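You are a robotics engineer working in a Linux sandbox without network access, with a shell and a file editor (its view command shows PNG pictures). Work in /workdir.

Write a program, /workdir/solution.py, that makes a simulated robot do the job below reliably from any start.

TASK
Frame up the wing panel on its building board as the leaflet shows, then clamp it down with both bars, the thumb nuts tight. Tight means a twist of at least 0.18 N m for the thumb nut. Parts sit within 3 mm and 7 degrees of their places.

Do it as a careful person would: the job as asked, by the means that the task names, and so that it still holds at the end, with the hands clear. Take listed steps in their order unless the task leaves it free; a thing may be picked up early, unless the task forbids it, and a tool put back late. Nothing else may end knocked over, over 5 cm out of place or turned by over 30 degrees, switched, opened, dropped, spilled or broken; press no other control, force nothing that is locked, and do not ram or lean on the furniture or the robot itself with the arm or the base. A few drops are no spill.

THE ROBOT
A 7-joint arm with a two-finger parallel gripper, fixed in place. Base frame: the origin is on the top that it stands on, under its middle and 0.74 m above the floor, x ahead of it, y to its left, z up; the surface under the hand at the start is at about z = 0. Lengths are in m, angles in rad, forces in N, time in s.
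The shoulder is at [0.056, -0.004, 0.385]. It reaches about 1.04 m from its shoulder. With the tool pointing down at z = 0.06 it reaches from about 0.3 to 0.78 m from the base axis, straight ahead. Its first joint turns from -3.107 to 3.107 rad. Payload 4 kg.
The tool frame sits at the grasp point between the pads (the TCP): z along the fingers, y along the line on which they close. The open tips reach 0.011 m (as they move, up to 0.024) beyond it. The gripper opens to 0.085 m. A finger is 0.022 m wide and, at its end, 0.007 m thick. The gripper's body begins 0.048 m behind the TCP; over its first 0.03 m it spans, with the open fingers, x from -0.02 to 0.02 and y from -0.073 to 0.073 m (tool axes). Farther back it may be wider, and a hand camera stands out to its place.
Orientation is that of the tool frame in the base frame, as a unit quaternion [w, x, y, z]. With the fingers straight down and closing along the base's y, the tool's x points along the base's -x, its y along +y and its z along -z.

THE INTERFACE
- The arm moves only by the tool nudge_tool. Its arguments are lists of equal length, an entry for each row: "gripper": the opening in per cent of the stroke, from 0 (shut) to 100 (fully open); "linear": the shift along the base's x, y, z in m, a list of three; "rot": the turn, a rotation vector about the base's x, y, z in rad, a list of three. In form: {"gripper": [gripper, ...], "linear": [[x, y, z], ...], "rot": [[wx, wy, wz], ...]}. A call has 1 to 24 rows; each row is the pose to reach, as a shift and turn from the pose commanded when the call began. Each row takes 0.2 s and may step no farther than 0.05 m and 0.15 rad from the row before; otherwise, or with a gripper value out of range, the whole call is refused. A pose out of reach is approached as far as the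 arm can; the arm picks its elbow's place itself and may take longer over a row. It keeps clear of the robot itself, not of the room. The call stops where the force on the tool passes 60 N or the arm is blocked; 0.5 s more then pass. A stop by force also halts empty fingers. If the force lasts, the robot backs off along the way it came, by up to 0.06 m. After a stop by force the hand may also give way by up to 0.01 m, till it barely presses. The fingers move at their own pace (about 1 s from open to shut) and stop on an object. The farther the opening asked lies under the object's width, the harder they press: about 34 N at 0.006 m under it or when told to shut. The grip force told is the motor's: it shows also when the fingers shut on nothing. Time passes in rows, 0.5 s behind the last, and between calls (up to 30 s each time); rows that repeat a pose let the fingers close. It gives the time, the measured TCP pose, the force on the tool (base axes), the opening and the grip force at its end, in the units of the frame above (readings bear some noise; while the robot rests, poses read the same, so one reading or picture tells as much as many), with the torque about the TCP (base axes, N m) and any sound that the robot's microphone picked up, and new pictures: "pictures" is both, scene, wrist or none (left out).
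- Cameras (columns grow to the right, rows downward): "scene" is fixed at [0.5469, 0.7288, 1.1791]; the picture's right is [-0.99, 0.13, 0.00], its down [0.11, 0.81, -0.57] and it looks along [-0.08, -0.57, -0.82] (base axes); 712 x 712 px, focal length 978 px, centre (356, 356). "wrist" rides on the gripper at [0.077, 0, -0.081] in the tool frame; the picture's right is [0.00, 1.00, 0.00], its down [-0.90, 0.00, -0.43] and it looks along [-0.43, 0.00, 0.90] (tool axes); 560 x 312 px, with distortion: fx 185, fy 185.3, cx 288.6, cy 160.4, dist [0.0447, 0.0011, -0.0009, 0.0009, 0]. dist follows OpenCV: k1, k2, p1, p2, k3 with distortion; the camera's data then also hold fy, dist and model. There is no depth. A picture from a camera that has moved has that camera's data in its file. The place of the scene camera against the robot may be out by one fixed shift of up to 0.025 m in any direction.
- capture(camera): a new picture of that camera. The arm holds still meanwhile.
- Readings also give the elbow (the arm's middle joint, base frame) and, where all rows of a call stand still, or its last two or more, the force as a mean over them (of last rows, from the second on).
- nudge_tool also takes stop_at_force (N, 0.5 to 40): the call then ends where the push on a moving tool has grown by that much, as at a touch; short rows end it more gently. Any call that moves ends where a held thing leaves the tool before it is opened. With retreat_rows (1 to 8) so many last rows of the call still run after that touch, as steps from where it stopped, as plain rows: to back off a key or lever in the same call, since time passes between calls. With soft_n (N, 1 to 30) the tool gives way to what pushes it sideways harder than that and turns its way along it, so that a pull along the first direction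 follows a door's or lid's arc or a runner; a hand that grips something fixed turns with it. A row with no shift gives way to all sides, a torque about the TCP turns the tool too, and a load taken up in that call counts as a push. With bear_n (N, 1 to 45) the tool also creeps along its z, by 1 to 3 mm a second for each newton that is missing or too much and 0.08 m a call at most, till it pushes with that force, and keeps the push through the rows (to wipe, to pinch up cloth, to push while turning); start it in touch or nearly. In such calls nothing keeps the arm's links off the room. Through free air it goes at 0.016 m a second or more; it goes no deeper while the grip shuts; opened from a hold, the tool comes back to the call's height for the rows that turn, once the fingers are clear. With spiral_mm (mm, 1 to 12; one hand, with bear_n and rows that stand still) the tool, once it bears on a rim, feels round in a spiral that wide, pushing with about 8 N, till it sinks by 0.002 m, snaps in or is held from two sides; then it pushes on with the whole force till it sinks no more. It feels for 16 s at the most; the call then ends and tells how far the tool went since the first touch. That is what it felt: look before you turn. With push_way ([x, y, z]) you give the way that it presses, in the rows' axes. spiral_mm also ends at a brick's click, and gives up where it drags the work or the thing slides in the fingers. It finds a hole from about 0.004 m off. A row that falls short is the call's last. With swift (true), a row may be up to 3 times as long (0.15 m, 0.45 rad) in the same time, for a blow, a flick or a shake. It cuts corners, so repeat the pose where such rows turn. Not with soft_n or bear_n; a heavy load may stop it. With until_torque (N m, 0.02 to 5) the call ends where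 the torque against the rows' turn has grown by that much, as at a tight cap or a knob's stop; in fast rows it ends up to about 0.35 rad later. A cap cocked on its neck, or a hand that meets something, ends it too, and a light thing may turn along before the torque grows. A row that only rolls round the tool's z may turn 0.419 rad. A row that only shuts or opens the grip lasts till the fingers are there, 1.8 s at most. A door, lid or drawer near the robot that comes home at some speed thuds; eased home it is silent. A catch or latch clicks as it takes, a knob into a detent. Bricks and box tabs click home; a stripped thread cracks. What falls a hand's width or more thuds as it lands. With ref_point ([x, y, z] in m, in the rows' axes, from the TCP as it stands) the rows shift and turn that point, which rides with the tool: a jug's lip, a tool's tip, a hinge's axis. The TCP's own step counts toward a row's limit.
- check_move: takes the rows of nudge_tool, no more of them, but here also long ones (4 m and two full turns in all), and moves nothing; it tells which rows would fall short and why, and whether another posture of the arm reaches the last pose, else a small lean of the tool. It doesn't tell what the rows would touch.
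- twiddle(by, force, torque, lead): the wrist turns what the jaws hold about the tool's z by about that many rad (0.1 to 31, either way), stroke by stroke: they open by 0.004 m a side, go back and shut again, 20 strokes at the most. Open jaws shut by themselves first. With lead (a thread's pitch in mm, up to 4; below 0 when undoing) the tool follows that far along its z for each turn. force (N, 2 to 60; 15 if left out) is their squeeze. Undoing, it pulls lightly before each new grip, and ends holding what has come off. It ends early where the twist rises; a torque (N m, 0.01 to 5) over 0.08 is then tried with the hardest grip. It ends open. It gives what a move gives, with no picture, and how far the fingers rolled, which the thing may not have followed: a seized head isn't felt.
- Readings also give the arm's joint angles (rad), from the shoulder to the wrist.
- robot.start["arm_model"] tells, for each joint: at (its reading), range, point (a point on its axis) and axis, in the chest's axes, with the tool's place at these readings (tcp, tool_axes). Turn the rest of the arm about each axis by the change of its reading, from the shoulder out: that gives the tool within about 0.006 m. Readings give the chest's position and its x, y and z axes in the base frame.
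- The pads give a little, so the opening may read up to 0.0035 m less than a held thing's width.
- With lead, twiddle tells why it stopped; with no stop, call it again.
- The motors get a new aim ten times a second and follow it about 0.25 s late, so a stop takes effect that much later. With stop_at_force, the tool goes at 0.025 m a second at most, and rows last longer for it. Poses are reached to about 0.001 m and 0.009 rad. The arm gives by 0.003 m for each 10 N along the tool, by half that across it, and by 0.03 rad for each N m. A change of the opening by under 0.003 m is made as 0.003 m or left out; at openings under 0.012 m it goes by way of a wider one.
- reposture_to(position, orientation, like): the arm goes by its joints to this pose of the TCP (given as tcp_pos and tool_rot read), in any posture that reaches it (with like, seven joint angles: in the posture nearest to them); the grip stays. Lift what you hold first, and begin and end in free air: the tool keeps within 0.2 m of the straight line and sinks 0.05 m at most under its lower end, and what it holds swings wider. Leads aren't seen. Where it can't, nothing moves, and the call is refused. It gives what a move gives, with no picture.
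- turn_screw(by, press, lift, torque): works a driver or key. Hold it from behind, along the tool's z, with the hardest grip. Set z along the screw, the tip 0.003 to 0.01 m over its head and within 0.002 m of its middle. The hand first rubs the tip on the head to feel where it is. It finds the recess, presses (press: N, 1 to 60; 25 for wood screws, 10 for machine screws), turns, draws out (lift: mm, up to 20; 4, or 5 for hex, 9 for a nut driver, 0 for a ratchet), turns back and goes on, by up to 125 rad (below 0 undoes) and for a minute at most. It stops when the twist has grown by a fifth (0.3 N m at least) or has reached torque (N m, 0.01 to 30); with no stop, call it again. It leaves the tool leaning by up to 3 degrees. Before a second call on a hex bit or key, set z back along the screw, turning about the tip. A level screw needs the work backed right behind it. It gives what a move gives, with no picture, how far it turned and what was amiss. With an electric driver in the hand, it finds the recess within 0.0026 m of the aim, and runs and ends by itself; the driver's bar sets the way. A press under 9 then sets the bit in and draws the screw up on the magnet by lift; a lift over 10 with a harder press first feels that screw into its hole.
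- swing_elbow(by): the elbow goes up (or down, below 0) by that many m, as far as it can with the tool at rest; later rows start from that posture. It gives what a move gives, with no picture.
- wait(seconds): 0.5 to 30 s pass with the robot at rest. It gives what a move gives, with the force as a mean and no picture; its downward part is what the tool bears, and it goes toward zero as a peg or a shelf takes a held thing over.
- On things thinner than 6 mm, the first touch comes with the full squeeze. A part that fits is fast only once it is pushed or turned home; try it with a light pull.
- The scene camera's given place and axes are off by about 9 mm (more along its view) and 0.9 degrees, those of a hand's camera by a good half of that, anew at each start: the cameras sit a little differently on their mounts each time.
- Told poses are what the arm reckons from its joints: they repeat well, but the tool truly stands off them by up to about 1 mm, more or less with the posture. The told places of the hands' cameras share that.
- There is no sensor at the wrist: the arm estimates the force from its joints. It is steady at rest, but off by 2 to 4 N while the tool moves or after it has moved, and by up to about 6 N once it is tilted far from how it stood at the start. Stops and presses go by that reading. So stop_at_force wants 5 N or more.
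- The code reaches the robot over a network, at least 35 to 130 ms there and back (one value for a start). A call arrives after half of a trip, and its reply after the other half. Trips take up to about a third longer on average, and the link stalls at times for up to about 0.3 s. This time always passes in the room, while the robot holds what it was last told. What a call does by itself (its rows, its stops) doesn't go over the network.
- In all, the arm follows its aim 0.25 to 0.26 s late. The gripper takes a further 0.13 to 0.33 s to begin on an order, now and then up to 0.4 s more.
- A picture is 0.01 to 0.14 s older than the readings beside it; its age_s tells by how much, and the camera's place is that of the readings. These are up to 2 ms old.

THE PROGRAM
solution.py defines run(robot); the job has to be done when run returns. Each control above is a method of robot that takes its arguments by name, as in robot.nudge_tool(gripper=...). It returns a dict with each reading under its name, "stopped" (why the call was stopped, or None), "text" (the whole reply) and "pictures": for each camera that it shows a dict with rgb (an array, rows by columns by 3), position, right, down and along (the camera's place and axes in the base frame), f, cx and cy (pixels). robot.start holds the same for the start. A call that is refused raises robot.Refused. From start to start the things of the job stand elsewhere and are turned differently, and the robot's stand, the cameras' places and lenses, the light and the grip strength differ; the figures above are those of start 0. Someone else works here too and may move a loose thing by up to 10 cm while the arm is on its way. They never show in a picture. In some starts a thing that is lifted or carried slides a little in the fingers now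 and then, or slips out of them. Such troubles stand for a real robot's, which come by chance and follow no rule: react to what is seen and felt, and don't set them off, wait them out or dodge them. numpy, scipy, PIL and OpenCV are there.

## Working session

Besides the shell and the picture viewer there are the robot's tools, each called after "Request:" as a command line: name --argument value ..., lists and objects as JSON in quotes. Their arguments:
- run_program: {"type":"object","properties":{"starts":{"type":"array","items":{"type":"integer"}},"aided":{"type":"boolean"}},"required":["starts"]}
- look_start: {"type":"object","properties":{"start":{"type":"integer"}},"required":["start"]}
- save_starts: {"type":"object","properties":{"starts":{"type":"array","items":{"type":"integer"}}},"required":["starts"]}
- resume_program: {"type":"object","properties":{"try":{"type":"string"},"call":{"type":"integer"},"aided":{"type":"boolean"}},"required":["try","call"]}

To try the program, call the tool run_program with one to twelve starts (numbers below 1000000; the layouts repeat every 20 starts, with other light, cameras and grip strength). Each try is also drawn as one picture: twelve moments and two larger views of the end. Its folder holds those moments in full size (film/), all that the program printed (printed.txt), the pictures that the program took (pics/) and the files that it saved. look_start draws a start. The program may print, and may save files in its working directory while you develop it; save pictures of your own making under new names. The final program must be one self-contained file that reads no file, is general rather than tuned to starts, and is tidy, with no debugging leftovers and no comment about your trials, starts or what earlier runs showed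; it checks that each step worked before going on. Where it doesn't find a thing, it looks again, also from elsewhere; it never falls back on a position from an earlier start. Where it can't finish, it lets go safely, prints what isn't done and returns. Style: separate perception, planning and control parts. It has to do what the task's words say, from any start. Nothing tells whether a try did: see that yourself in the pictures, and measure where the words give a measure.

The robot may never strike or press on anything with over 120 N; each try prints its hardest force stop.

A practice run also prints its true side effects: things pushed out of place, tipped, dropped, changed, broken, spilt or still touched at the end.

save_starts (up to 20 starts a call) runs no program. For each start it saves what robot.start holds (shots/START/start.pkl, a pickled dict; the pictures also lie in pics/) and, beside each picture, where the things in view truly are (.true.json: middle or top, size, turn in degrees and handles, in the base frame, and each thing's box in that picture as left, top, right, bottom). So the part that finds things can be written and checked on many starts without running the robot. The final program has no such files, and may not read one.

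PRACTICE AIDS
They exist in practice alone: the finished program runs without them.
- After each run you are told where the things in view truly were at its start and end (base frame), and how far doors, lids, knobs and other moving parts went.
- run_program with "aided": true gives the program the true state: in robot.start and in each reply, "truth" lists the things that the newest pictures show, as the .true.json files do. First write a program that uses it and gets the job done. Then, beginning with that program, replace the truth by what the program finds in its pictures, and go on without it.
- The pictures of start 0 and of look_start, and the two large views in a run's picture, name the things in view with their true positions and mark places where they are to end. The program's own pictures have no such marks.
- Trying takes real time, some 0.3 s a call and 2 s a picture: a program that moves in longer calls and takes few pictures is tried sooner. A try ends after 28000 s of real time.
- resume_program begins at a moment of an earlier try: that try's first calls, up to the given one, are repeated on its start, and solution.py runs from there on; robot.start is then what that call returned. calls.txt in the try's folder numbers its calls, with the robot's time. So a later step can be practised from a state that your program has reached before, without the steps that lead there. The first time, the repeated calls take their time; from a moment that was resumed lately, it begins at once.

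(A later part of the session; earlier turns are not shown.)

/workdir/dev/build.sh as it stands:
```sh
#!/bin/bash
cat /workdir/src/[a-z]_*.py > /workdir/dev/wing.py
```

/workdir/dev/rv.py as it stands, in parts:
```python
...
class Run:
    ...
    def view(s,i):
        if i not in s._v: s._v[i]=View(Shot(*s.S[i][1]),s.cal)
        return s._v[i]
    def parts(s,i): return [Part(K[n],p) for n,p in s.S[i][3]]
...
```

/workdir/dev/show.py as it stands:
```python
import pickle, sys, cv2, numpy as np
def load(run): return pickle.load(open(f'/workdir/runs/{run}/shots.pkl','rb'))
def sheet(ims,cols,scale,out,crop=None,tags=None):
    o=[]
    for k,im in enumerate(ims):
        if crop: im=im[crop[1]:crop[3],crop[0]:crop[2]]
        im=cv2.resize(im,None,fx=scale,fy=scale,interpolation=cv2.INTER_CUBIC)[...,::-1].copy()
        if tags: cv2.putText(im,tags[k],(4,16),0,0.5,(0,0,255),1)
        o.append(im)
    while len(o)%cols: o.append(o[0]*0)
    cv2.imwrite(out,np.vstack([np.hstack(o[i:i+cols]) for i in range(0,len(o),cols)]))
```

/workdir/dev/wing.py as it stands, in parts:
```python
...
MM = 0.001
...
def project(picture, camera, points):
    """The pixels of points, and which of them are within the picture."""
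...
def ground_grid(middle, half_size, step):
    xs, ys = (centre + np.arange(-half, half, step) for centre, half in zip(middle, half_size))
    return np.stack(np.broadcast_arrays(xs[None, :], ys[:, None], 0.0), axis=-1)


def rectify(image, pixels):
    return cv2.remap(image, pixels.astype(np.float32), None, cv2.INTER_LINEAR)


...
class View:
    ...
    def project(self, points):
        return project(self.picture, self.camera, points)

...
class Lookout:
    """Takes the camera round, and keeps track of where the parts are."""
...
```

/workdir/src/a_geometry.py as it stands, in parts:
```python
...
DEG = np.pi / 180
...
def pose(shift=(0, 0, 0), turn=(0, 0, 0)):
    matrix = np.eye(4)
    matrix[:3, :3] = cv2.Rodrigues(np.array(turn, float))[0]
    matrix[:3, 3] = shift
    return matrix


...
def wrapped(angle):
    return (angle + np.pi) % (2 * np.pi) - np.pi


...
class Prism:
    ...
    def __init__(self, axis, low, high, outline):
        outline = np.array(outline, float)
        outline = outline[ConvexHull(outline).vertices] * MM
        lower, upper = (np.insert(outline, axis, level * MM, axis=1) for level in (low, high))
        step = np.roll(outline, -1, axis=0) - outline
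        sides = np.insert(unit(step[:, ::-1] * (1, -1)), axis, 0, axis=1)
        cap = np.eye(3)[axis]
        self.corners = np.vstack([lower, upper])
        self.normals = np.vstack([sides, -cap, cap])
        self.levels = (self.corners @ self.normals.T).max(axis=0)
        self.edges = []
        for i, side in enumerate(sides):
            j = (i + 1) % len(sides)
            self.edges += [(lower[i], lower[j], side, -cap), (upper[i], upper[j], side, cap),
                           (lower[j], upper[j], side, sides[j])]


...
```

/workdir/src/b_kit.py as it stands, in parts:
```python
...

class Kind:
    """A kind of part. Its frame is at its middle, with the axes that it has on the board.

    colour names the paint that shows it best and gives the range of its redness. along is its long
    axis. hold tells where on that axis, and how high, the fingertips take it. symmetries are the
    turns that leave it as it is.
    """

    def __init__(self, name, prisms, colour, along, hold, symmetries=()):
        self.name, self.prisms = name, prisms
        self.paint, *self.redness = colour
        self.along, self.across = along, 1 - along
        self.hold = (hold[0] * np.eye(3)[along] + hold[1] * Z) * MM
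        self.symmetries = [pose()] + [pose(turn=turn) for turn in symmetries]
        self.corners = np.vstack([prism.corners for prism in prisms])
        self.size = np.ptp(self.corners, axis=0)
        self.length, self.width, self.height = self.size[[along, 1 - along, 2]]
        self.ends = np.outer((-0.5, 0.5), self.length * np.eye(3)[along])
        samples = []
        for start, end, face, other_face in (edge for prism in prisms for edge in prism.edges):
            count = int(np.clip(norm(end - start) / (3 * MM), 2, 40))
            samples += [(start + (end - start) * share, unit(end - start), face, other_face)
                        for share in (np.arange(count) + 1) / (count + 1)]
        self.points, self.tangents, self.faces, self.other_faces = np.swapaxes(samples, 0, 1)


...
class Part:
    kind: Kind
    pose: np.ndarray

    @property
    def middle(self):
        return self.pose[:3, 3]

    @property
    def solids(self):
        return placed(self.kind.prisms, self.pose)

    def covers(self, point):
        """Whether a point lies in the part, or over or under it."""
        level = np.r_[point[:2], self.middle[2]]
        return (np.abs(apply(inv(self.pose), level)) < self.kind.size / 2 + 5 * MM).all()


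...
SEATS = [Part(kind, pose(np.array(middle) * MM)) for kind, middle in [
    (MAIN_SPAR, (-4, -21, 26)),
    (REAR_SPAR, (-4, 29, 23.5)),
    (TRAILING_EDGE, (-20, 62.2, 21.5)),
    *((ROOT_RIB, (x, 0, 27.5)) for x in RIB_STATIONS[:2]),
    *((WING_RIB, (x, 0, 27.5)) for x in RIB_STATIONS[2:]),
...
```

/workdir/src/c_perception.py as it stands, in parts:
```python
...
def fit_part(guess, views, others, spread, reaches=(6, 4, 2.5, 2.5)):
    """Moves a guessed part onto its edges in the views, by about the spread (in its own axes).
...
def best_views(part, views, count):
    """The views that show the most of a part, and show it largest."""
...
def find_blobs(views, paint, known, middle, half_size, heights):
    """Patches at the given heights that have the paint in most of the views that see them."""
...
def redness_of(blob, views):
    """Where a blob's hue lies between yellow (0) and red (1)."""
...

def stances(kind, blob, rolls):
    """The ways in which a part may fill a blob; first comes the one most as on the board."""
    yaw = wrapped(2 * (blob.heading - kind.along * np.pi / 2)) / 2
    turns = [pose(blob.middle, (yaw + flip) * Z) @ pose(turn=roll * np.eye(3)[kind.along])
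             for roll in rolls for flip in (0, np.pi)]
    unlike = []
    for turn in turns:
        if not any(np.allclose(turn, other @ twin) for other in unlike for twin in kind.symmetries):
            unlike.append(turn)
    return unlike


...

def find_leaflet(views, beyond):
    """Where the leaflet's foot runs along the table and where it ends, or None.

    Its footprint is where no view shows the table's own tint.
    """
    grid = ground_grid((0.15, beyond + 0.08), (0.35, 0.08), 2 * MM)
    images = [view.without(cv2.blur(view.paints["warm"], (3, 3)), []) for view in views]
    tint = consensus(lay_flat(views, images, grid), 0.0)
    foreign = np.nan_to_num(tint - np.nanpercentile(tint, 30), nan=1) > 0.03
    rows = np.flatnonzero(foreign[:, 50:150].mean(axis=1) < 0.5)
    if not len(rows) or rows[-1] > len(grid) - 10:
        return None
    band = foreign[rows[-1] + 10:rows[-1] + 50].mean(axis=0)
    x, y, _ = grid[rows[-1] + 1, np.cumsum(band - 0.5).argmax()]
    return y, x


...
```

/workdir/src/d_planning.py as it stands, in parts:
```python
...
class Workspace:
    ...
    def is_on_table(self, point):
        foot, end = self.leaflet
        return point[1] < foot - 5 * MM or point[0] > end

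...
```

View /workdir/runs/019_start18/film.png

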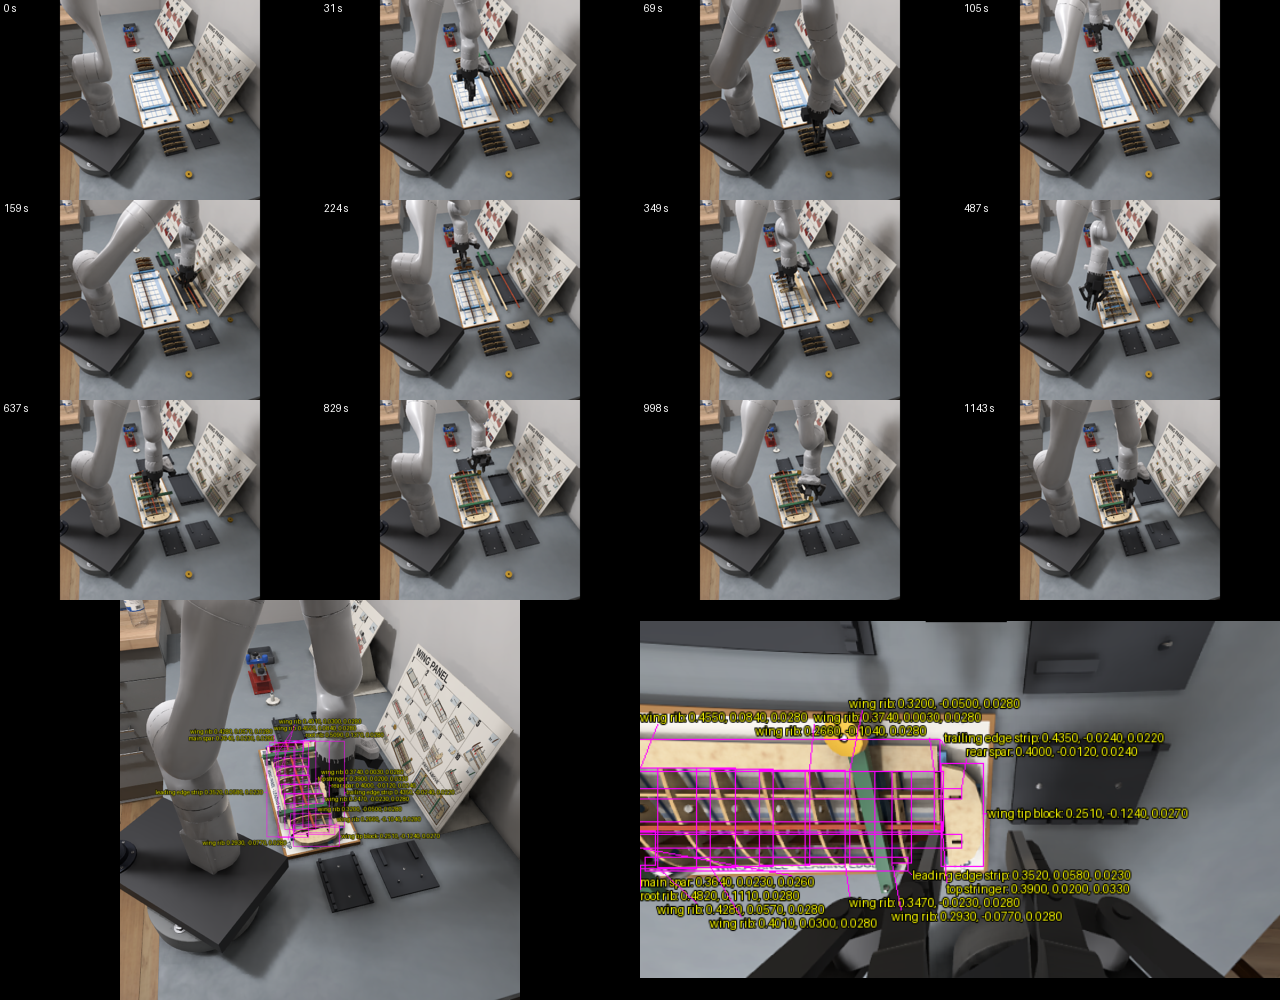

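```bash
cd /workdir/dev; cat > st.sh <<'E'
#!/bin/bash
# st.sh run step : the log of one step
awk -v s="$2" '/^[0-9]+ [a-z]/{on=($1==s)} on' /workdir/runs/$1/log.txt | grep -v "settled\|^  File\|^    \+[a-z~^]\|^Trace" | sed 's/tcp_pos.*| torque/torque/; s/| stopped.*//; s/true-est/T-E/' | cut -c1-${3:-150}
E
chmod +x st.sh; ./st.sh 019_start14 18 170; for s in 1 18 14 3; do ./st.sh 019_start$s 15; done
```

```text
18 thumb nut call 495 t 652.9
   grasp [322.3 271.7 6.9] [0.0 -0.0 21.7 89.5 -0.0 -0.0 37.0]
   fit pick #144 0.68 26 [0.1 -0.2 -0.0 -0.0 0.0 -0.0] 
   touch [-0.3 -0.2 -0.3] [0.1 0.6 2.3]  call 504
   fit held #145 1.00 11 [0.1 -0.0 -0.0 -0.0 0.0 -0.0] 
   touch [-0.1 -0.1 0.2] [-0.1 1.1 2.4]  call 514
   ! twiddle None torque: [0.0, -0.11, 0.11] | width: 0.0389 | fingers rolled: 14.992 | strokes: 6
   ! twiddle None torque: [0.09, 0.02, -0.1] | width: 0.0389 | fingers rolled: 14.992 | strokes: 6
   ! twiddle the twist at the wrist rose to the torque asked for torque: [-0.09, 0.03, -0.05] | width: 0.0396 | fingers rolled: 8.779 | strokes: 5 
   ! twiddle None torque: [-0.18, 0.14, 0.08] | width: 0.0367 | fingers rolled: 7.819 | strokes: 10
   ! twiddle None torque: [-0.13, 0.08, -0.02] | width: 0.0374 | fingers rolled: 7.837 | strokes: 7
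   ! twiddle the twist at the wrist rose to the torque asked for torque: [-0.08, 0.13, 0.07] | width: 0.0374 | fingers rolled: 5.655 | strokes: 5 
   ! twiddle the twist at the wrist rose to the torque asked for torque: [-0.4, -0.11, -0.04] | width: 0.0385 | fingers rolled: 3.718 | strokes: 6 
   fit locate #148 0.88 42 [-0.0 -0.4 0.4 -0.0 0.0 -0.2] 
   misfit 0.6 0.0 [-0.0 -0.4 0.4 -0.0 0.0 -0.2] | seat 
15 tip block call 381 t 532.0
   grasp [262.3 170.3 16.8] [-0.0 22.9 24.0 90.0 -2.5 -0.0 48.0]
   fit pick #109 0.97 88 [-0.2 -0.3 0.0 0.0 0.0 -0.1] T-E [-0.5 0.3 0.2] yaw 0.0 tilt 0.0
   touch [0.5 -0.7 -0.1] [-0.7 0.0 -1.0]  call 386
   fit held #110 0.82 47 [0.1 0.5 0.0 -0.0 -0.0 -0.0] T-E [-0.4 -1.0 0.5] yaw -0.8 tilt 0.0
   touch [0.3 -0.0 -0.0] [-1.7 -1.1 -0.2]  call 392
   fit locate #113 0.90 140 [2.2 -0.6 5.1 -0.0 17.2 -1.0] T-E [-0.1 -0.3 -0.1] yaw 0.0 tilt 19.0
   misfit 5.9 17.2 [2.2 -0.6 5.1 -0.0 17.2 -1.0] | seat T-E [2.1 -0.9 5.0] yaw -1.0 tilt 19.0
   grasp [181.2 2.3 32.1] [-0.0 22.9 24.0 89.4 -2.4 17.2 48.0]
   fit pick #114 0.93 40 [0.4 -0.4 0.0 -0.0 0.0 -0.3] T-E [-0.5 0.0 -0.0] yaw 0.4 tilt 19.0
   touch [-0.4 0.2 0.2] [-0.9 -1.2 0.2]  call 405
   fit held #115 0.81 47 [0.1 0.3 0.0 -0.0 0.0 -0.0] T-E [0.2 -0.2 -0.5] yaw -0.9 tilt 2.0
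   touch [0.1 -0.6 0.6] [-1.2 -1.3 -0.2]  call 413
   fit locate #118 0.96 109 [0.4 0.1 -0.1 -0.0 -0.0 1.8] T-E [-0.5 -0.3 0.1] yaw 0.2 tilt 0.0
   misfit 2.2 1.8 [0.4 0.1 -0.1 -0.0 -0.0 1.8] | seat T-E [-0.1 -0.2 0.0] yaw 2.0 tilt 0.0
15 tip block call 368 t 517.3
   grasp [262.2 170.4 16.8] [-0.0 22.9 24.0 90.2 -2.5 -0.0 48.0]
   fit pick #109 0.98 89 [-0.0 -0.0 0.0 0.0 0.0 -0.2] T-E [-0.5 -0.1 0.2] yaw 0.1 tilt 0.0
   touch [0.3 -0.2 -0.3] [0.9 0.1 2.6]  call 375
   fit held #110 0.81 46 [0.3 -0.9 0.0 -0.0 -0.0 0.0] T-E [0.2 0.3 0.5] yaw -0.4 tilt 0.0
   touch [-0.2 -0.0 -0.0] [-1.5 -0.7 4.6]  call 383
   fit locate #113 0.95 127 [0.7 -0.6 5.2 -0.2 17.8 -2.7] T-E [-0.1 -0.4 -0.2] yaw -0.2 tilt 20.0
   misfit 6.1 18.0 [0.7 -0.6 5.2 -0.2 17.8 -2.7] | seat T-E [0.6 -0.9 5.0] yaw -3.0 tilt 20.0
   grasp [179.7 2.3 32.2] [-0.0 22.9 24.0 87.7 -2.3 17.9 48.0]
   fit pick #114 0.91 39 [0.6 -0.2 0.0 0.0 0.0 -0.2] T-E [-0.6 -0.1 0.0] yaw 0.0 tilt 20.0
   touch [-0.4 -0.4 -0.4] [-2.0 -1.0 2.4]  call 396
   fit held #115 0.82 49 [0.2 -0.8 0.0 -0.0 0.0 -0.0] T-E [0.1 0.5 0.4] yaw -0.9 tilt 1.0
   touch [-0.2 -0.0 0.6] [-1.1 0.0 4.5]  call 403
   fit locate #118 0.80 99 [0.7 -0.0 -0.2 -0.0 -0.0 0.8] T-E [-0.0 0.5 0.2] yaw 0.2 tilt 0.0
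   misfit 1.5 0.8 [0.7 -0.0 -0.2 -0.0 -0.0 0.8] | seat T-E [0.6 0.5 0.0] yaw 1.0 tilt 0.0
15 tip block call 386 t 516.9
   grasp [262.2 170.2 17.0] [-0.0 22.0 23.6 90.1 -0.0 -0.0 48.0]
   fit pick #119 0.99 90 [0.1 0.2 -0.0 0.0 0.0 -0.1] T-E [-0.7 -0.2 0.0] yaw 0.1 tilt 0.0
   touch [0.0 0.5 0.7] [-0.3 0.4 2.0]  call 392
   fit held #120 0.65 37 [-0.1 0.6 -0.0 0.0 0.0 -0.0] T-E [-0.0 -5.2 -0.9] yaw -1.7 tilt 2.0
   touch [-0.5 0.1 0.4] [-0.6 0.6 3.2]  call 400
   fit locate #123 0.93 128 [1.6 -4.9 5.2 -0.5 18.0 -4.0] T-E [-0.2 0.4 -0.2] yaw 0.3 tilt 20.0
   misfit 8.5 18.5 [1.6 -4.9 5.2 -0.5 18.0 -4.0] | seat T-E [1.4 -4.5 5.0] yaw -4.0 tilt 20.0
   grasp [180.6 -2.0 32.2] [-0.0 22.9 24.0 86.3 -2.4 18.2 48.0]
   fit pick #124 0.98 43 [0.4 -0.6 0.0 -0.0 0.0 -0.3] T-E [-0.6 1.0 -0.1] yaw 0.6 tilt 20.0
   touch [-0.0 -0.0 0.4] [-1.0 -1.1 0.3]  call 411
   fit held #125 0.88 51 [0.0 0.5 0.0 -0.0 0.0 -0.0] T-E [-0.1 0.2 0.3] yaw -0.9 tilt 2.0
   touch [-0.2 -0.0 -0.2] [0.5 0.4 3.3]  call 419
   fit locate #128 0.95 129 [0.3 0.0 5.2 -3.7 14.1 -2.0] T-E [-0.3 -0.3 -0.2] yaw -0.5 tilt 16.0
   misfit 9.1 14.7 [0.3 0.0 5.2 -3.7 14.1 -2.0] | seat T-E [-0.1 -0.2 5.0] yaw -3.0 tilt 16.0
   grasp [179.3 2.9 32.2] [-0.0 22.0 23.6 88.0 -3.5 14.1 48.0]
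   fit pick #129 1.00 45 [0.3 -0.5 0.0 -0.0 0.0 -0.2] T-E [-0.6 0.2 -0.2] yaw -0.3 tilt 16.0
   touch [0.4 -0.2 -0.3] [0.5 0.6 0.9]  call 431
   fit held #130 0.84 49 [0.1 0.2 0.0 -0.0 0.0 -0.0] T-E [0.3 -0.4 0.6] yaw -0.8 tilt 1.0
   touch [0.8 0.3 -0.1] [0.3 0.3 1.3]  call 440
   fit locate #133 0.87 113 [0.9 0.2 0.2 -0.0 -0.0 -1.0] T-E [-0.3 0.3 -0.2] yaw -0.0 tilt 0.0
   misfit 1.9 1.0 [0.9 0.2 0.2 -0.0 -0.0 -1.0] | seat T-E [0.6 0.5 0.0] yaw -1.0 tilt 0.0
15 tip block call 413 t 554.1
   grasp [271.6 168.9 16.8] [-0.0 23.8 24.4 90.0 -5.0 -0.0 48.0]
   fit pick #115 1.00 91 [-0.1 -0.1 0.1 -0.1 0.0 -0.1] T-E [0.3 0.3 0.1] yaw 0.1 tilt 0.0
   touch [0.0 -0.3 0.2] [0.6 0.1 -0.6]  call 418
   ! nudge_tool stopped in row 2: the force on the tool passed its limit at 60 N (the readings are from after the stop); the commanded pose is now the
   fit locate #118 0.96 252 [-12.0 2.8 0.0 0.1 -0.0 -15.6] T-E [-0.7 -0.5 0.0] yaw -0.3 tilt 0.0
   misfit 192.4 15.7 [80.5 168.7 -10.0 -0.0 -0.0 -15.7] | seat T-E [79.8 168.2 -10.0] yaw -16.0 tilt 0.0
   grasp [259.5 171.6 17.0] [-0.0 23.8 24.4 74.3 -4.8 1.4 48.0]
   fit pick #119 0.99 90 [-0.2 -0.0 0.1 -0.0 0.0 -0.1] T-E [-0.5 -0.5 -0.0] yaw -0.2 tilt 0.0
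   touch [-0.5 0.6 -0.5] [0.0 -0.3 -0.4]  call 431
   fit held #120 0.82 46 [0.2 -0.4 -0.0 -0.0 -0.0 0.0] T-E [0.1 -0.0 -0.7] yaw 0.2 tilt 0.0
   touch [-0.0 -0.8 0.8] [-0.2 0.1 0.4]  call 440
   fit locate #123 0.77 110 [1.9 -0.9 5.2 0.3 16.7 -0.4] T-E [-0.1 0.1 -0.2] yaw -0.6 tilt 20.0
   misfit 6.0 16.7 [1.9 -0.9 5.2 0.3 16.7 -0.4] | seat T-E [1.8 -0.8 5.0] yaw -1.0 tilt 20.0
   grasp [180.9 2.0 32.2] [-0.0 23.8 24.4 90.3 -4.7 16.7 48.0]
   fit pick #124 0.98 42 [0.1 -0.4 0.1 -0.1 0.0 -0.1] T-E [-0.3 0.6 -0.2] yaw -0.4 tilt 20.0
   touch [0.3 -0.4 -0.6] [0.1 -0.7 -0.6]  call 453
   fit held #125 0.80 44 [-0.0 -0.6 0.0 -0.0 0.0 -0.0] T-E [0.2 0.6 -0.1] yaw -1.0 tilt 4.0
   touch [-0.3 -0.1 -0.1] [-0.1 -0.8 0.7]  call 459
   fit locate #128 0.83 124 [-0.3 0.6 5.4 -3.7 14.6 -2.7] T-E [0.1 -0.4 0.6] yaw 0.2 tilt 16.0
   misfit 9.7 15.3 [-0.3 0.6 5.4 -3.7 14.6 -2.7] | seat T-E [-0.2 0.2 6.0] yaw -3.0 tilt 16.0
   grasp [178.7 3.5 32.4] [-0.0 23.8 24.4 88.0 -8.4 14.8 48.0]
   fit pick #129 0.94 44 [0.2 -0.3 0.1 -0.1 0.0 -0.1] T-E [-0.1 -0.1 0.5] yaw 0.3 tilt 16.0
   touch [-0.4 0.3 0.2] [-0.9 -0.7 0.5]  call 472
   fit held #130 0.78 43 [0.1 -1.0 0.0 -0.0 -0.0 -0.0] T-E [0.8 1.0 0.3] yaw 0.0 tilt 2.0
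   touch [0.0 0.3 0.0] [-0.2 0.7 -1.1]  call 478
   fit locate #133 0.88 136 [3.0 1.5 5.0 0.5 14.4 -1.0] T-E [0.8 -0.3 -0.0] yaw -0.0 tilt 19.0
   misfit 6.9 14.4 [3.0 1.5 5.0 0.5 14.4 -1.0] | seat T-E [3.8 1.2 5.0] yaw -1.0 tilt 19.0
   grasp [182.0 4.4 32.0] [-0.0 23.8 24.4 89.6 -4.4 14.4 48.0]
   fit pick #134 0.78 35 [0.1 -0.3 0.1 -0.0 0.0 -0.2] T-E [0.7 0.0 -0.1] yaw 0.2 tilt 19.0
   touch [0.5 0.5 0.1] [0.3 -0.7 -0.7]  call 490
   ! nudge_tool stopped in row 1: the held thing left the tool; the commanded pose is now the measured one 
   fit locate #137 0.17 23 [-4.7 -1.8 1.3 -5.7 -14.4 0.5] T-E [35.9 2.8 -19.5] yaw -2.0 tilt 36.0
   SEARCH [array([214.5, 5.1, 14.6, -0.8, 35.2, -1.3]), array([203.3, 3.6, 5.6, -1.0, 84.2, -2.1])]
   fit locate #143 0.43 50 [-3.2 1.7 2.8 0.7 5.8 1.1] T-E [8.0 -0.3 5.9] yaw 88.3 tilt 36.0
   misfit 34.0 90.0 [26.8 2.5 -17.9 0.5 90.0 -1.9] | seat T-E [34.8 2.2 -12.0] yaw -2.0 tilt 36.0
   grasp [205.8 5.4 9.1] None
    DEV(B,first)
<run_path>.Trouble: the tip block cannot be taken from where it lies
```

```bash
cd /workdir/dev; cat > t33.py <<'E'
from rv import *
def crop(R,i,c,s=5,size=(520,420)):
    v=R.view(i); im=cv2.resize(v.picture['rgb'],None,fx=s,fy=s,interpolation=cv2.INTER_CUBIC)
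    p=(v.project(np.array(c)*MM)[0]*s).astype(int); w,h=size
    return cv2.copyMakeBorder(im,h,h,w,w,0)[np.clip(p[1],0,im.shape[0])+h//2:,np.clip(p[0],0,im.shape[1])+w//2:][:h,:w]
if __name__=='__main__':
    R=Run('019_start18'); Q=Run('019_start14')
    ims=[crop(R,111,(179,10,30),2.2),crop(R,112,(179,3,30),3.5),crop(R,113,(179,3,30),3.5),crop(R,114,(179,10,30),2.2),crop(R,116,(179,10,30),2.2),crop(Q,126,(179,10,30),2.2)]
    sheet(ims,3,1,'/workdir/v/a.png')
E
python t33.py
```

```text
(no output)
```

View /workdir/v/a.png

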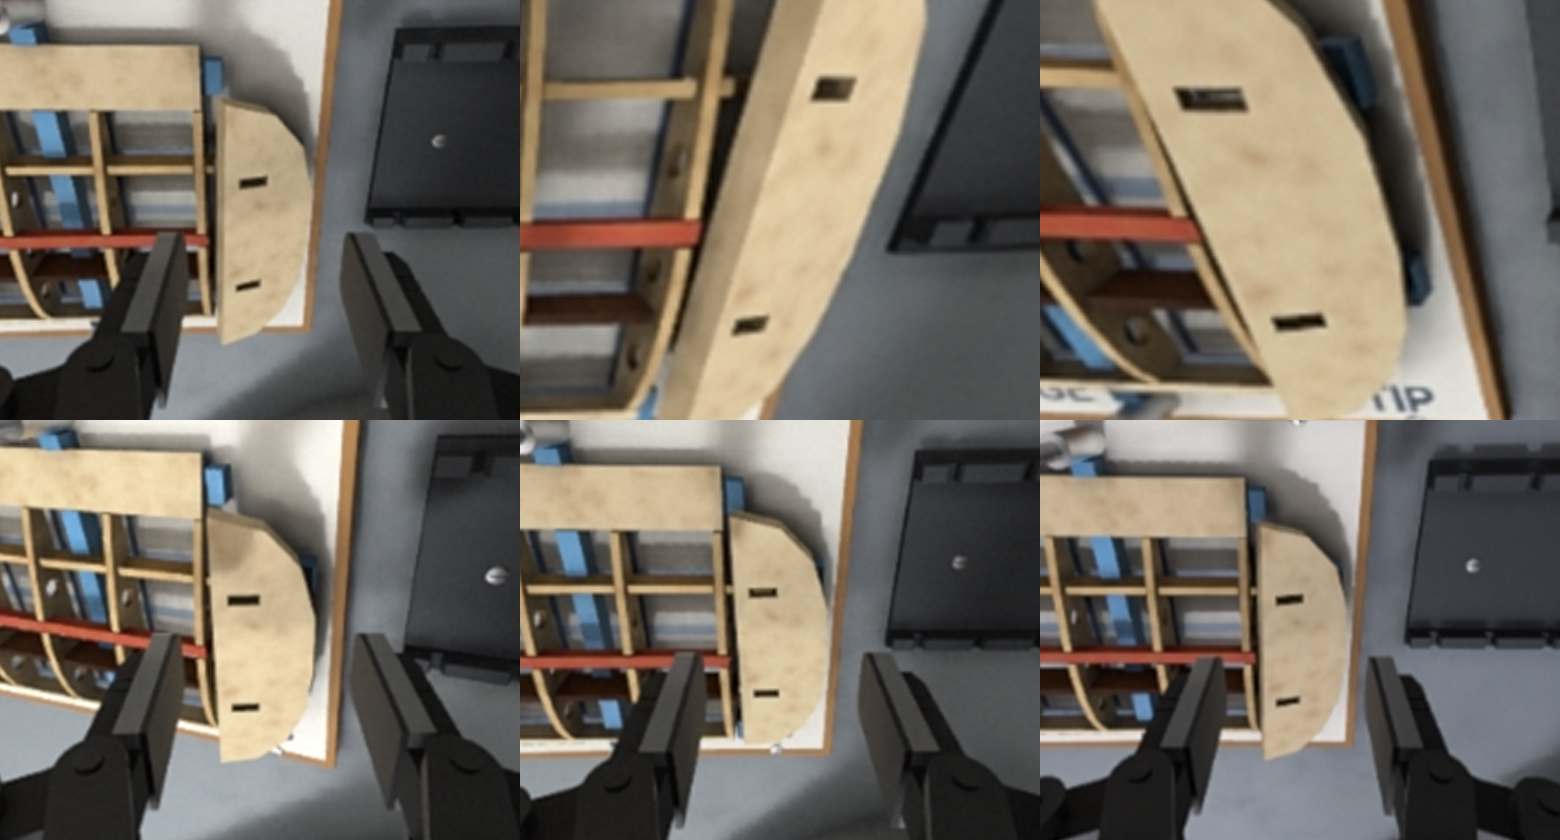

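```bash
cd /workdir/dev; cat > t34.py <<'E'
from t33 import *
R=Run('019_start3'); Q=Run('019_start18'); P=Run('019_start0')
def top(R,i,c,z,half=(75,70),step=0.3):
    v=R.view(i); g=ground_grid(np.array(c)*MM,np.array(half)*MM,step*MM)+z*MM*Z
    im=rectify(v.picture['rgb'],v.project(g)[0]); im=np.uint8(255*(im/255.)**0.6).copy()
    for k in range(-70,71,10):
        x=int((k+half[0])/step); y=int((k+half[1])/step); cv2.line(im,(x,0),(x,8+8*(k==0)),(255,0,0),1); cv2.line(im,(0,y),(8+8*(k==0),y),(255,0,0),1)
    return im[::-1]
if __name__=='__main__':
    n=len(Q.S)
    best=lambda R,c,rng: min(rng,key=lambda i: norm(R.view(i).eye[:2]-np.array(c)*MM) if R.S[i][1][0]=='wrist' else 9)
    ims=[top(R,115,(275,170),12),top(R,116,(275,170),12),top(Q,best(Q,(275,170),range(111,n)),(275,170),12),
         top(Q,best(Q,(275,30),range(111,n)),(285,30),12),top(Q,best(Q,(100,190),range(111,n)),(100,190),14),top(P,len(P.S)-1,(240,30),16)]
    sheet(ims,3,1,'/workdir/v/a.png')
E
python t34.py; ./st.sh 019_start1 17;./st.sh 019_start9 17; ./st.sh 019_start18 17; ./st.sh 019_start3 13
```

```text
17 bar call 441 t 609.6
   grasp [-314.6 194.9 16.2] [0.0 0.0 22.2 179.9 -0.0 -0.0 25.0]
   fit pick #124 1.00 88 [-0.2 -0.8 -0.1 -0.1 -0.0 0.1] 
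   touch [-0.2 0.3 0.3] [-0.9 -1.3 -0.7]  call 446
   fit held #125 0.98 60 [-0.1 0.0 -0.0 -0.0 -0.0 -0.0] 
   touch [-0.4 0.3 2.6] [-1.9 -0.8 5.1]  call 453
   fit locate #128 0.92 195 [0.4 -0.5 0.3 0.0 -0.0 -0.2] 
   misfit 0.9 180.0 [-0.4 0.5 0.3 0.0 0.0 179.8] | seat 
   grasp [97.6 8.5 41.3] [0.0 0.0 22.2 89.8 -0.0 0.0 25.0]
   fit pick #129 0.92 69 [0.2 -0.1 -0.0 0.0 0.0 -0.0] 
   touch [-0.6 -0.2 -0.2] [0.3 -1.4 -0.2]  call 465
   fit held #130 0.97 59 [0.1 0.8 -0.0 -0.0 0.0 0.0] 
   touch [0.3 0.1 2.5] [-1.1 -1.5 5.9]  call 474
   fit locate #133 0.93 199 [0.2 -0.6 0.0 0.0 0.0 -0.2] 
   misfit 0.8 180.0 [-0.2 0.6 0.0 -0.0 0.0 179.8] | seat 
   grasp [97.8 8.6 41.0] [0.0 0.0 22.2 89.8 -0.0 -0.0 25.0]
   fit pick #134 0.93 71 [0.3 -0.2 -0.0 0.0 -0.0 -0.0] 
   touch [-0.1 0.2 0.4] [-0.7 0.0 -0.4]  call 485
   fit held #135 0.95 59 [-0.2 0.5 -0.0 -0.0 -0.0 -0.0] 
   touch [-0.5 0.3 2.1] [-2.1 -0.4 2.3]  call 491
   fit locate #138 0.92 195 [-0.6 -1.0 0.2 0.0 -0.0 -0.1] 
   misfit 1.2 180.0 [0.6 1.0 0.2 0.0 0.0 179.9] | seat 
   grasp [98.6 9.0 41.2] [0.0 0.0 22.2 89.9 -0.0 0.0 25.0]
   fit pick #139 0.92 70 [0.3 -0.1 0.0 0.0 -0.0 -0.0] 
   touch [-0.5 0.2 -0.2] [0.0 -0.9 -1.9]  call 504
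   fit held #140 0.97 60 [-0.2 0.8 -0.0 0.0 -0.0 -0.0] 
   touch [-1.2 0.4 18.6] [-1.3 0.3 -0.6] stop call 510
   touch [-0.0 0.9 1.5] [2.1 -4.0 3.5]  call 514
   fit locate #143 0.89 191 [-0.1 0.1 0.2 0.0 0.0 -0.1] 
   misfit 0.3 0.1 [0.1 -0.1 0.2 -0.0 0.0 179.9] | seat 
17 bar call 425 t 593.8
   grasp [-312.4 183.6 16.0] [0.0 0.0 22.2 -177.1 -0.0 0.0 25.0]
   fit pick #119 1.00 88 [-0.4 -0.5 -0.1 -0.1 -0.0 -0.0] 
   touch [0.3 -0.7 -0.4] [1.0 -0.2 0.3]  call 433
   fit held #120 0.84 52 [-0.1 -1.6 -0.0 -0.0 -0.0 -0.0] 
   touch [-0.1 0.4 20.9] [-0.5 -1.2 -0.8] stop call 442
   touch [0.2 0.2 21.0] [-0.4 -1.5 1.0] stop call 445
   touch [-0.1 0.3 20.6] [0.5 0.5 1.2] stop call 451
   touch [0.3 -0.2 3.5] [-0.9 -0.8 0.7] stop call 454
   fit locate #123 0.90 188 [0.2 0.1 0.4 0.0 0.0 -0.0] 
   misfit 0.5 0.0 [0.2 0.1 0.4 0.0 0.0 -0.0] | seat 
17 bar call 433 t 600.1
   grasp [-315.0 194.9 15.9] [0.0 0.0 22.2 -180.0 -0.0 -0.0 25.0]
   fit pick #124 0.99 87 [-0.1 -0.2 -0.1 -0.0 -0.0 0.0] 
   touch [-0.3 0.2 -0.1] [1.1 0.2 1.3]  call 438
   fit held #125 0.98 59 [-0.1 0.0 -0.0 -0.0 -0.0 -0.0] 
   touch [-0.1 0.4 2.0] [-1.4 1.1 8.3]  call 446
   fit locate #128 0.91 194 [0.0 -0.3 0.4 0.0 -0.0 -0.1] 
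   misfit 0.6 180.0 [-0.0 0.3 0.4 0.0 0.0 179.9] | seat 
   grasp [98.0 8.3 41.4] [0.0 0.0 22.2 89.9 -0.0 0.0 25.0]
   fit pick #129 0.94 74 [-0.2 -0.1 -0.1 -0.0 0.0 0.0] 
   touch [-0.7 0.0 0.1] [-0.9 -0.4 1.7]  call 458
   fit held #130 0.94 59 [0.0 -0.0 -0.0 -0.0 0.0 -0.0] 
   touch [0.2 0.5 1.8] [-1.2 -0.4 6.9]  call 465
   fit locate #133 0.94 201 [0.6 -0.3 0.5 -0.0 0.0 0.0] 
   misfit 0.9 0.0 [-0.6 0.3 0.5 0.0 0.0 -180.0] | seat 
13 leading edge call 342 t 462.2
   grasp [-20.3 150.0 17.9] [2.4 -0.0 19.0 -180.0 0.0 -5.0 17.0]
   fit pick #97 0.96 70 [-1.7 0.3 -0.1 0.0 0.1 -0.1] T-E [1.8 -0.3 -0.8] yaw 0.0 tilt 0.0
   touch [-0.2 -0.2 -0.3] [-0.4 0.0 -0.1]  call 348
   touch [0.1 -0.1 4.1] [0.2 0.4 -0.8] stop call 356
   fit locate #102 0.87 123 [-1.2 -0.2 2.0 0.0 -0.7 -0.2] T-E [4.0 0.3 -0.2] yaw 0.2 tilt 1.0
   misfit 4.4 0.7 [-1.2 -0.2 2.0 0.0 -0.7 -0.2] | seat T-E [2.8 0.1 1.8] yaw -0.0 tilt 1.0
   grasp [-21.2 -54.2 25.2] [2.4 -0.0 19.0 179.8 -0.0 -5.7 17.0]
   fit pick #103 0.79 41 [1.4 0.2 0.1 0.0 -0.1 -0.0] T-E [2.7 0.0 -0.3] yaw 0.2 tilt 1.0
   touch [-0.4 0.3 -0.7] [0.1 0.2 -0.3]  call 373
   touch [-1.7 1.0 3.4] [1.3 0.9 -1.2] stop call 379
   fit locate #108 0.90 136 [-0.4 0.1 0.9 -0.0 0.0 0.1] T-E [0.2 0.0 -1.2] yaw -0.1 tilt 0.0
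   misfit 1.0 0.1 [-0.4 0.1 0.9 -0.0 0.0 0.1] | seat T-E [-0.2 0.1 -0.3] yaw -0.0 tilt 0.0
```

View /workdir/v/a.png

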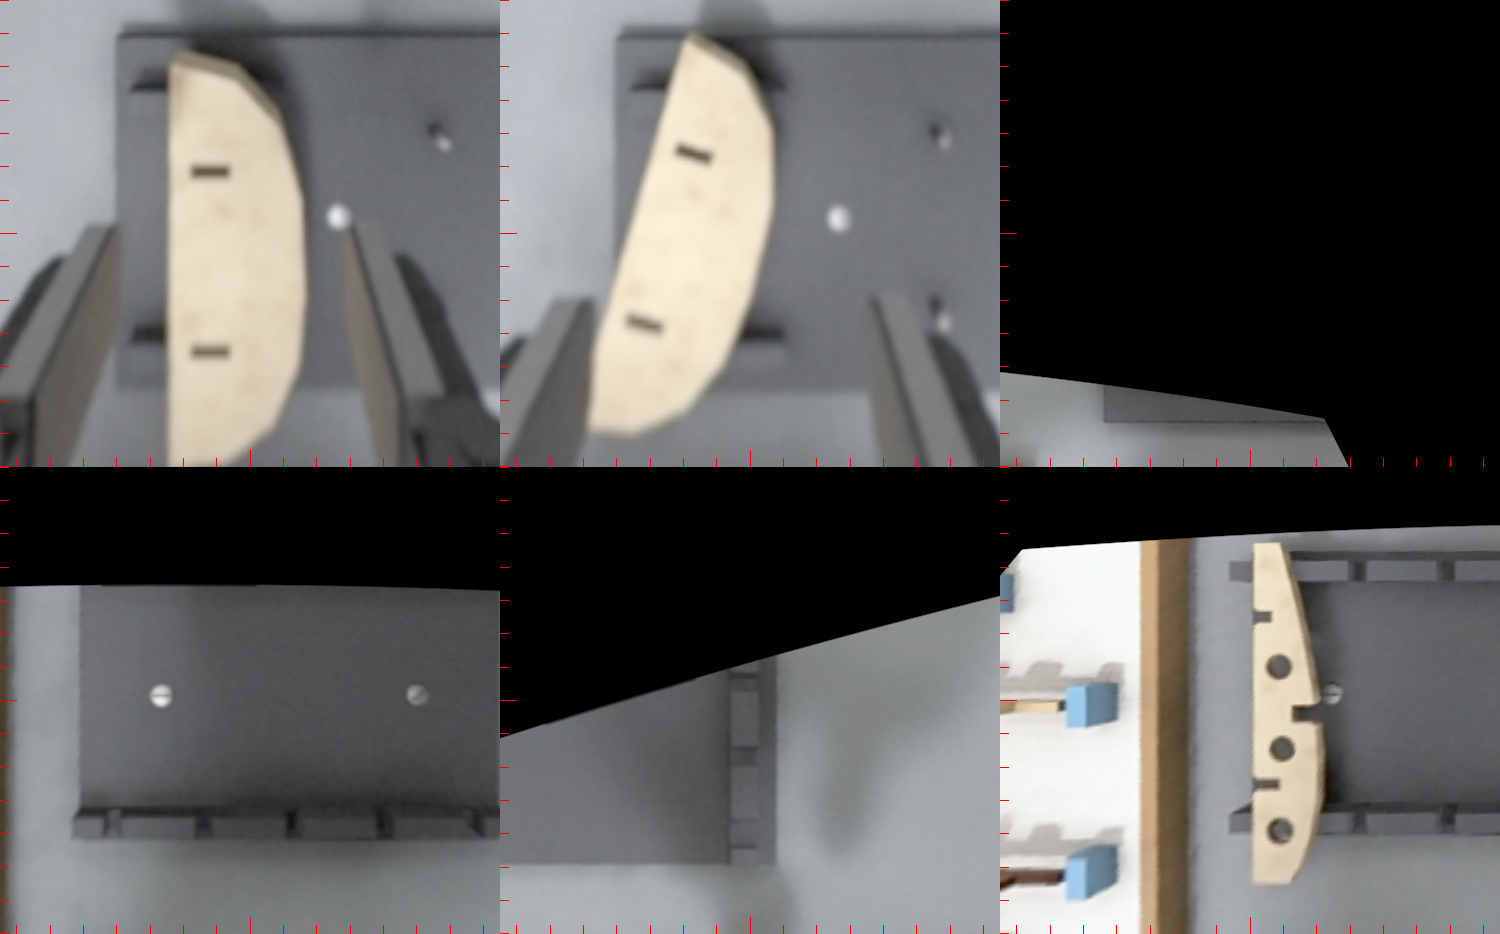

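```bash
cd /workdir; cp -r src dev/src019; python - <<'E'
def sub(p,*pairs):
    s=open(p).read()
    for a,b in pairs:
        assert s.count(a)==1,(p,a,s.count(a))
        s=s.replace(a,b)
    open(p,'w').write(s)
def cut(p,a,b,new):
    s=open(p).read(); i=s.index(a); j=s.index(b,i) if b else len(s)
    open(p,'w').write(s[:i]+new+s[j:])
sub('src/a_geometry.py',('''        outline = outline[ConvexHull(outline).vertices] * MM
''','''        outline = outline[ConvexHull(outline).vertices]
        area, *moments = (cv2.moments(np.float32(outline))[key] for key in ("m00", "m10", "m01"))
        self.volume = area * (high - low)
        self.centroid = np.insert(np.divide(moments, area), axis, (low + high) / 2) * MM
        outline = outline * MM
'''))
sub('src/b_kit.py',('''class Kind:
''','''# A way for a part to rest: turn takes its frame to one with z up, in which the rest is given.
Stance = namedtuple("Stance", "turn width height hold")


class Kind:
'''),
('''        self.hold = (hold[0] * np.eye(3)[along] + hold[1] * Z) * MM
''','''        self.axis = np.eye(3)[along]
'''),
('''        self.ends = np.outer((-0.5, 0.5), self.length * np.eye(3)[along])
''','''        self.ends = np.outer((-0.5, 0.5), self.length * self.axis)
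        self.upright = Stance(pose(), self.width, self.height,
                              (hold[0] * self.axis + hold[1] * Z) * MM)
        self.stances = [self.upright]
        balance = self.axis * np.average([prism.centroid for prism in prisms], axis=0,
                                         weights=[prism.volume for prism in prisms])
        for quarters in (1, 2, 3):
            width, height = np.roll((self.width, self.height), quarters)
            self.stances.append(Stance(pose(turn=quarters * np.pi / 2 * self.axis), width, height,
                                       balance - (height / 2 + MM) * Z))
'''),
('''    def covers(self, point):''','''    @property
    def stance(self):
        return max(self.kind.stances, key=lambda stance: (self.pose @ stance.turn)[2, 2])

    def covers(self, point):'''))
# perception
cut('src/c_perception.py','def stances(kind, blob, rolls):','def find_leaflet(','''def best_guess(kind, middle, heading, rolls, views, others, sway):
    """The best fit of a part that lies along a heading, either way round and at any of the rolls.

    Of equal fits, the one most as on the board wins.
    """
    yaw = wrapped(2 * (heading - kind.along * np.pi / 2)) / 2
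    spread = [6 * MM] * 3 + [sway, sway, 4 * DEG]
    guesses, fits = [], []
    for roll, flip in itertools.product(rolls, (0, np.pi)):
        guess = pose(middle, (yaw + flip) * Z) @ pose(turn=roll * kind.axis)
        if not any(np.allclose(guess, other @ twin) for other in guesses for twin in kind.symmetries):
            guesses.append(guess)
            fit = fit_part(Part(kind, guess), views, others, spread)
            fits.append((fit.support + 0.12 * (flip == 0) + 0.03 * (roll == 0), fit))
    return max(fits, key=lambda pair: pair[0])[1]


def identify(blobs, kind, views, known, rolls=(0,), sway=2 * DEG):
    """Fits for the parts of a kind that the blobs turn out to be, the surest first."""
    widths = [kind.width * abs(np.cos(roll)) + kind.height * abs(np.sin(roll)) for roll in rolls]
    fits, tried = [], []
    for blob in sorted(blobs, key=lambda blob: abs(blob.length - kind.length - 3 * MM)):
        sure = [fit.part for fit in fits if fit.support > 0.8]
        if (abs(blob.length - kind.length) < 9 * MM + 0.01 * kind.length
                and min(widths) - 5 * MM < blob.width < max(widths) + 13 * MM
                and sum(norm((blob.middle - other)[:2]) < 9 * MM for other in tried) < 5
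                and not any(part.covers(blob.middle) for part in sure)
                and kind.redness[0] < redness_of(blob, views) < kind.redness[1]):
            tried.append(blob.middle)
            nearest = best_views(Part(kind, pose(blob.middle, (blob.heading - kind.along * np.pi / 2) * Z)), views, 7)
            fit = best_guess(kind, blob.middle, blob.heading, rolls, nearest, known + sure, sway)
            if fit.support > 0.55 and fit.matches > 30:
                fits.append(fit)
    distinct = []
    for fit in sorted(fits, key=lambda fit: -fit.support):
        if not any(other.part.covers(fit.part.middle) for other in distinct):
            distinct.append(fit)
    return distinct


def find_parts(kinds, views, known, middle, half_size, heights, **freedom):
    """The parts of the given kinds that the views show in an area, other than the known ones."""
    found = []
    for paint in sorted({kind.paint for kind in kinds}):
        blobs = find_blobs(views, paint, known, middle, half_size, heights)
        for kind in sorted(kinds, key=lambda kind: -kind.length):
            if kind.paint == paint:
                free = [blob for blob in blobs if not any(part.covers(blob.middle) for part in found)]
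                found += [fit.part for fit in identify(free, kind, views, known + found, **freedom)]
    return found


''')
E
dev/build.sh; cd dev; cat > t35.py <<'E'
from rv import *
import time
for name in ('019_start0','019_start3','019_start17','019_start2'):
    R=Run(name); V=[R.view(i) for i,s in enumerate(R.S) if s[0] is None and s[1][0]=='wrist']
    t=time.time(); kinds=list(dict.fromkeys(s.kind for s in SEATS))
    F=[p for p in find_parts(kinds,V,[],*Lookout.TABLE_AREA,Lookout.HEIGHTS) if R.space.is_on_table(p.middle)]
    old=R.parts([i for i,s in enumerate(R.S) if s[0]==0][0])
    print(name,len(F),'%.1fs'%(time.time()-t),[round(min(norm(p.middle-q.middle) for q in old if q.kind is p.kind)*1000,1) for p in F])
print([(k.name,k.stances[1].hold*1000) for k in kinds])
E
python t35.py
```

```text
019_start0 20 3.7s [np.float64(0.1), np.float64(0.0), np.float64(0.1), np.float64(1.8), np.float64(0.0), np.float64(0.1), np.float64(0.1), np.float64(0.0), np.float64(0.3), np.float64(0.1), np.float64(0.1), np.float64(0.1), np.float64(0.1), np.float64(0.1), np.float64(0.1), np.float64(0.1), np.float64(0.5), np.float64(0.0), np.float64(0.0), np.float64(0.1)]
019_start3 20 3.9s [np.float64(0.1), np.float64(0.0), np.float64(0.2), np.float64(0.2), np.float64(0.3), np.float64(0.0), np.float64(0.0), np.float64(0.1), np.float64(1.1), np.float64(0.3), np.float64(0.1), np.float64(0.2), np.float64(0.1), np.float64(0.1), np.float64(0.1), np.float64(0.1), np.float64(0.6), np.float64(0.0), np.float64(0.0), np.float64(0.2)]
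019_start17 20 3.2s [np.float64(0.0), np.float64(0.0), np.float64(0.1), np.float64(0.1), np.float64(0.1), np.float64(0.0), np.float64(0.1), np.float64(0.1), np.float64(0.1), np.float64(0.1), np.float64(0.1), np.float64(0.3), np.float64(0.1), np.float64(0.0), np.float64(0.3), np.float64(0.4), np.float64(0.1), np.float64(0.3), np.float64(0.1), np.float64(0.2)]
019_start2 20 4.1s [np.float64(0.1), np.float64(0.0), np.float64(0.2), np.float64(0.8), np.float64(0.2), np.float64(0.1), np.float64(0.0), np.float64(0.1), np.float64(0.1), np.float64(0.2), np.float64(0.2), np.float64(0.1), np.float64(0.0), np.float64(0.2), np.float64(0.0), np.float64(0.1), np.float64(0.1), np.float64(0.1), np.float64(0.2), np.float64(0.2)]
[('main spar', array([-8.45,  0.  , -2.5 ])), ('rear spar', array([-5.82,  0.  , -2.5 ])), ('trailing edge', array([  0.,  -0., -12.])), ('root rib', array([ 0.  , -3.63, -2.5 ])), ('wing rib', array([ 0.  , -3.63, -2.5 ])), ('leading edge', array([ 0.,  0., -4.])), ('top stringer', array([ 0. ,  0. , -3.5])), ('tip block', array([ -0.  ,  -0.96, -19.55])), ('bar', array([ 0.,  0., -8.])), ('thumb nut', array([  0.  ,   0.  , -13.75]))]
```

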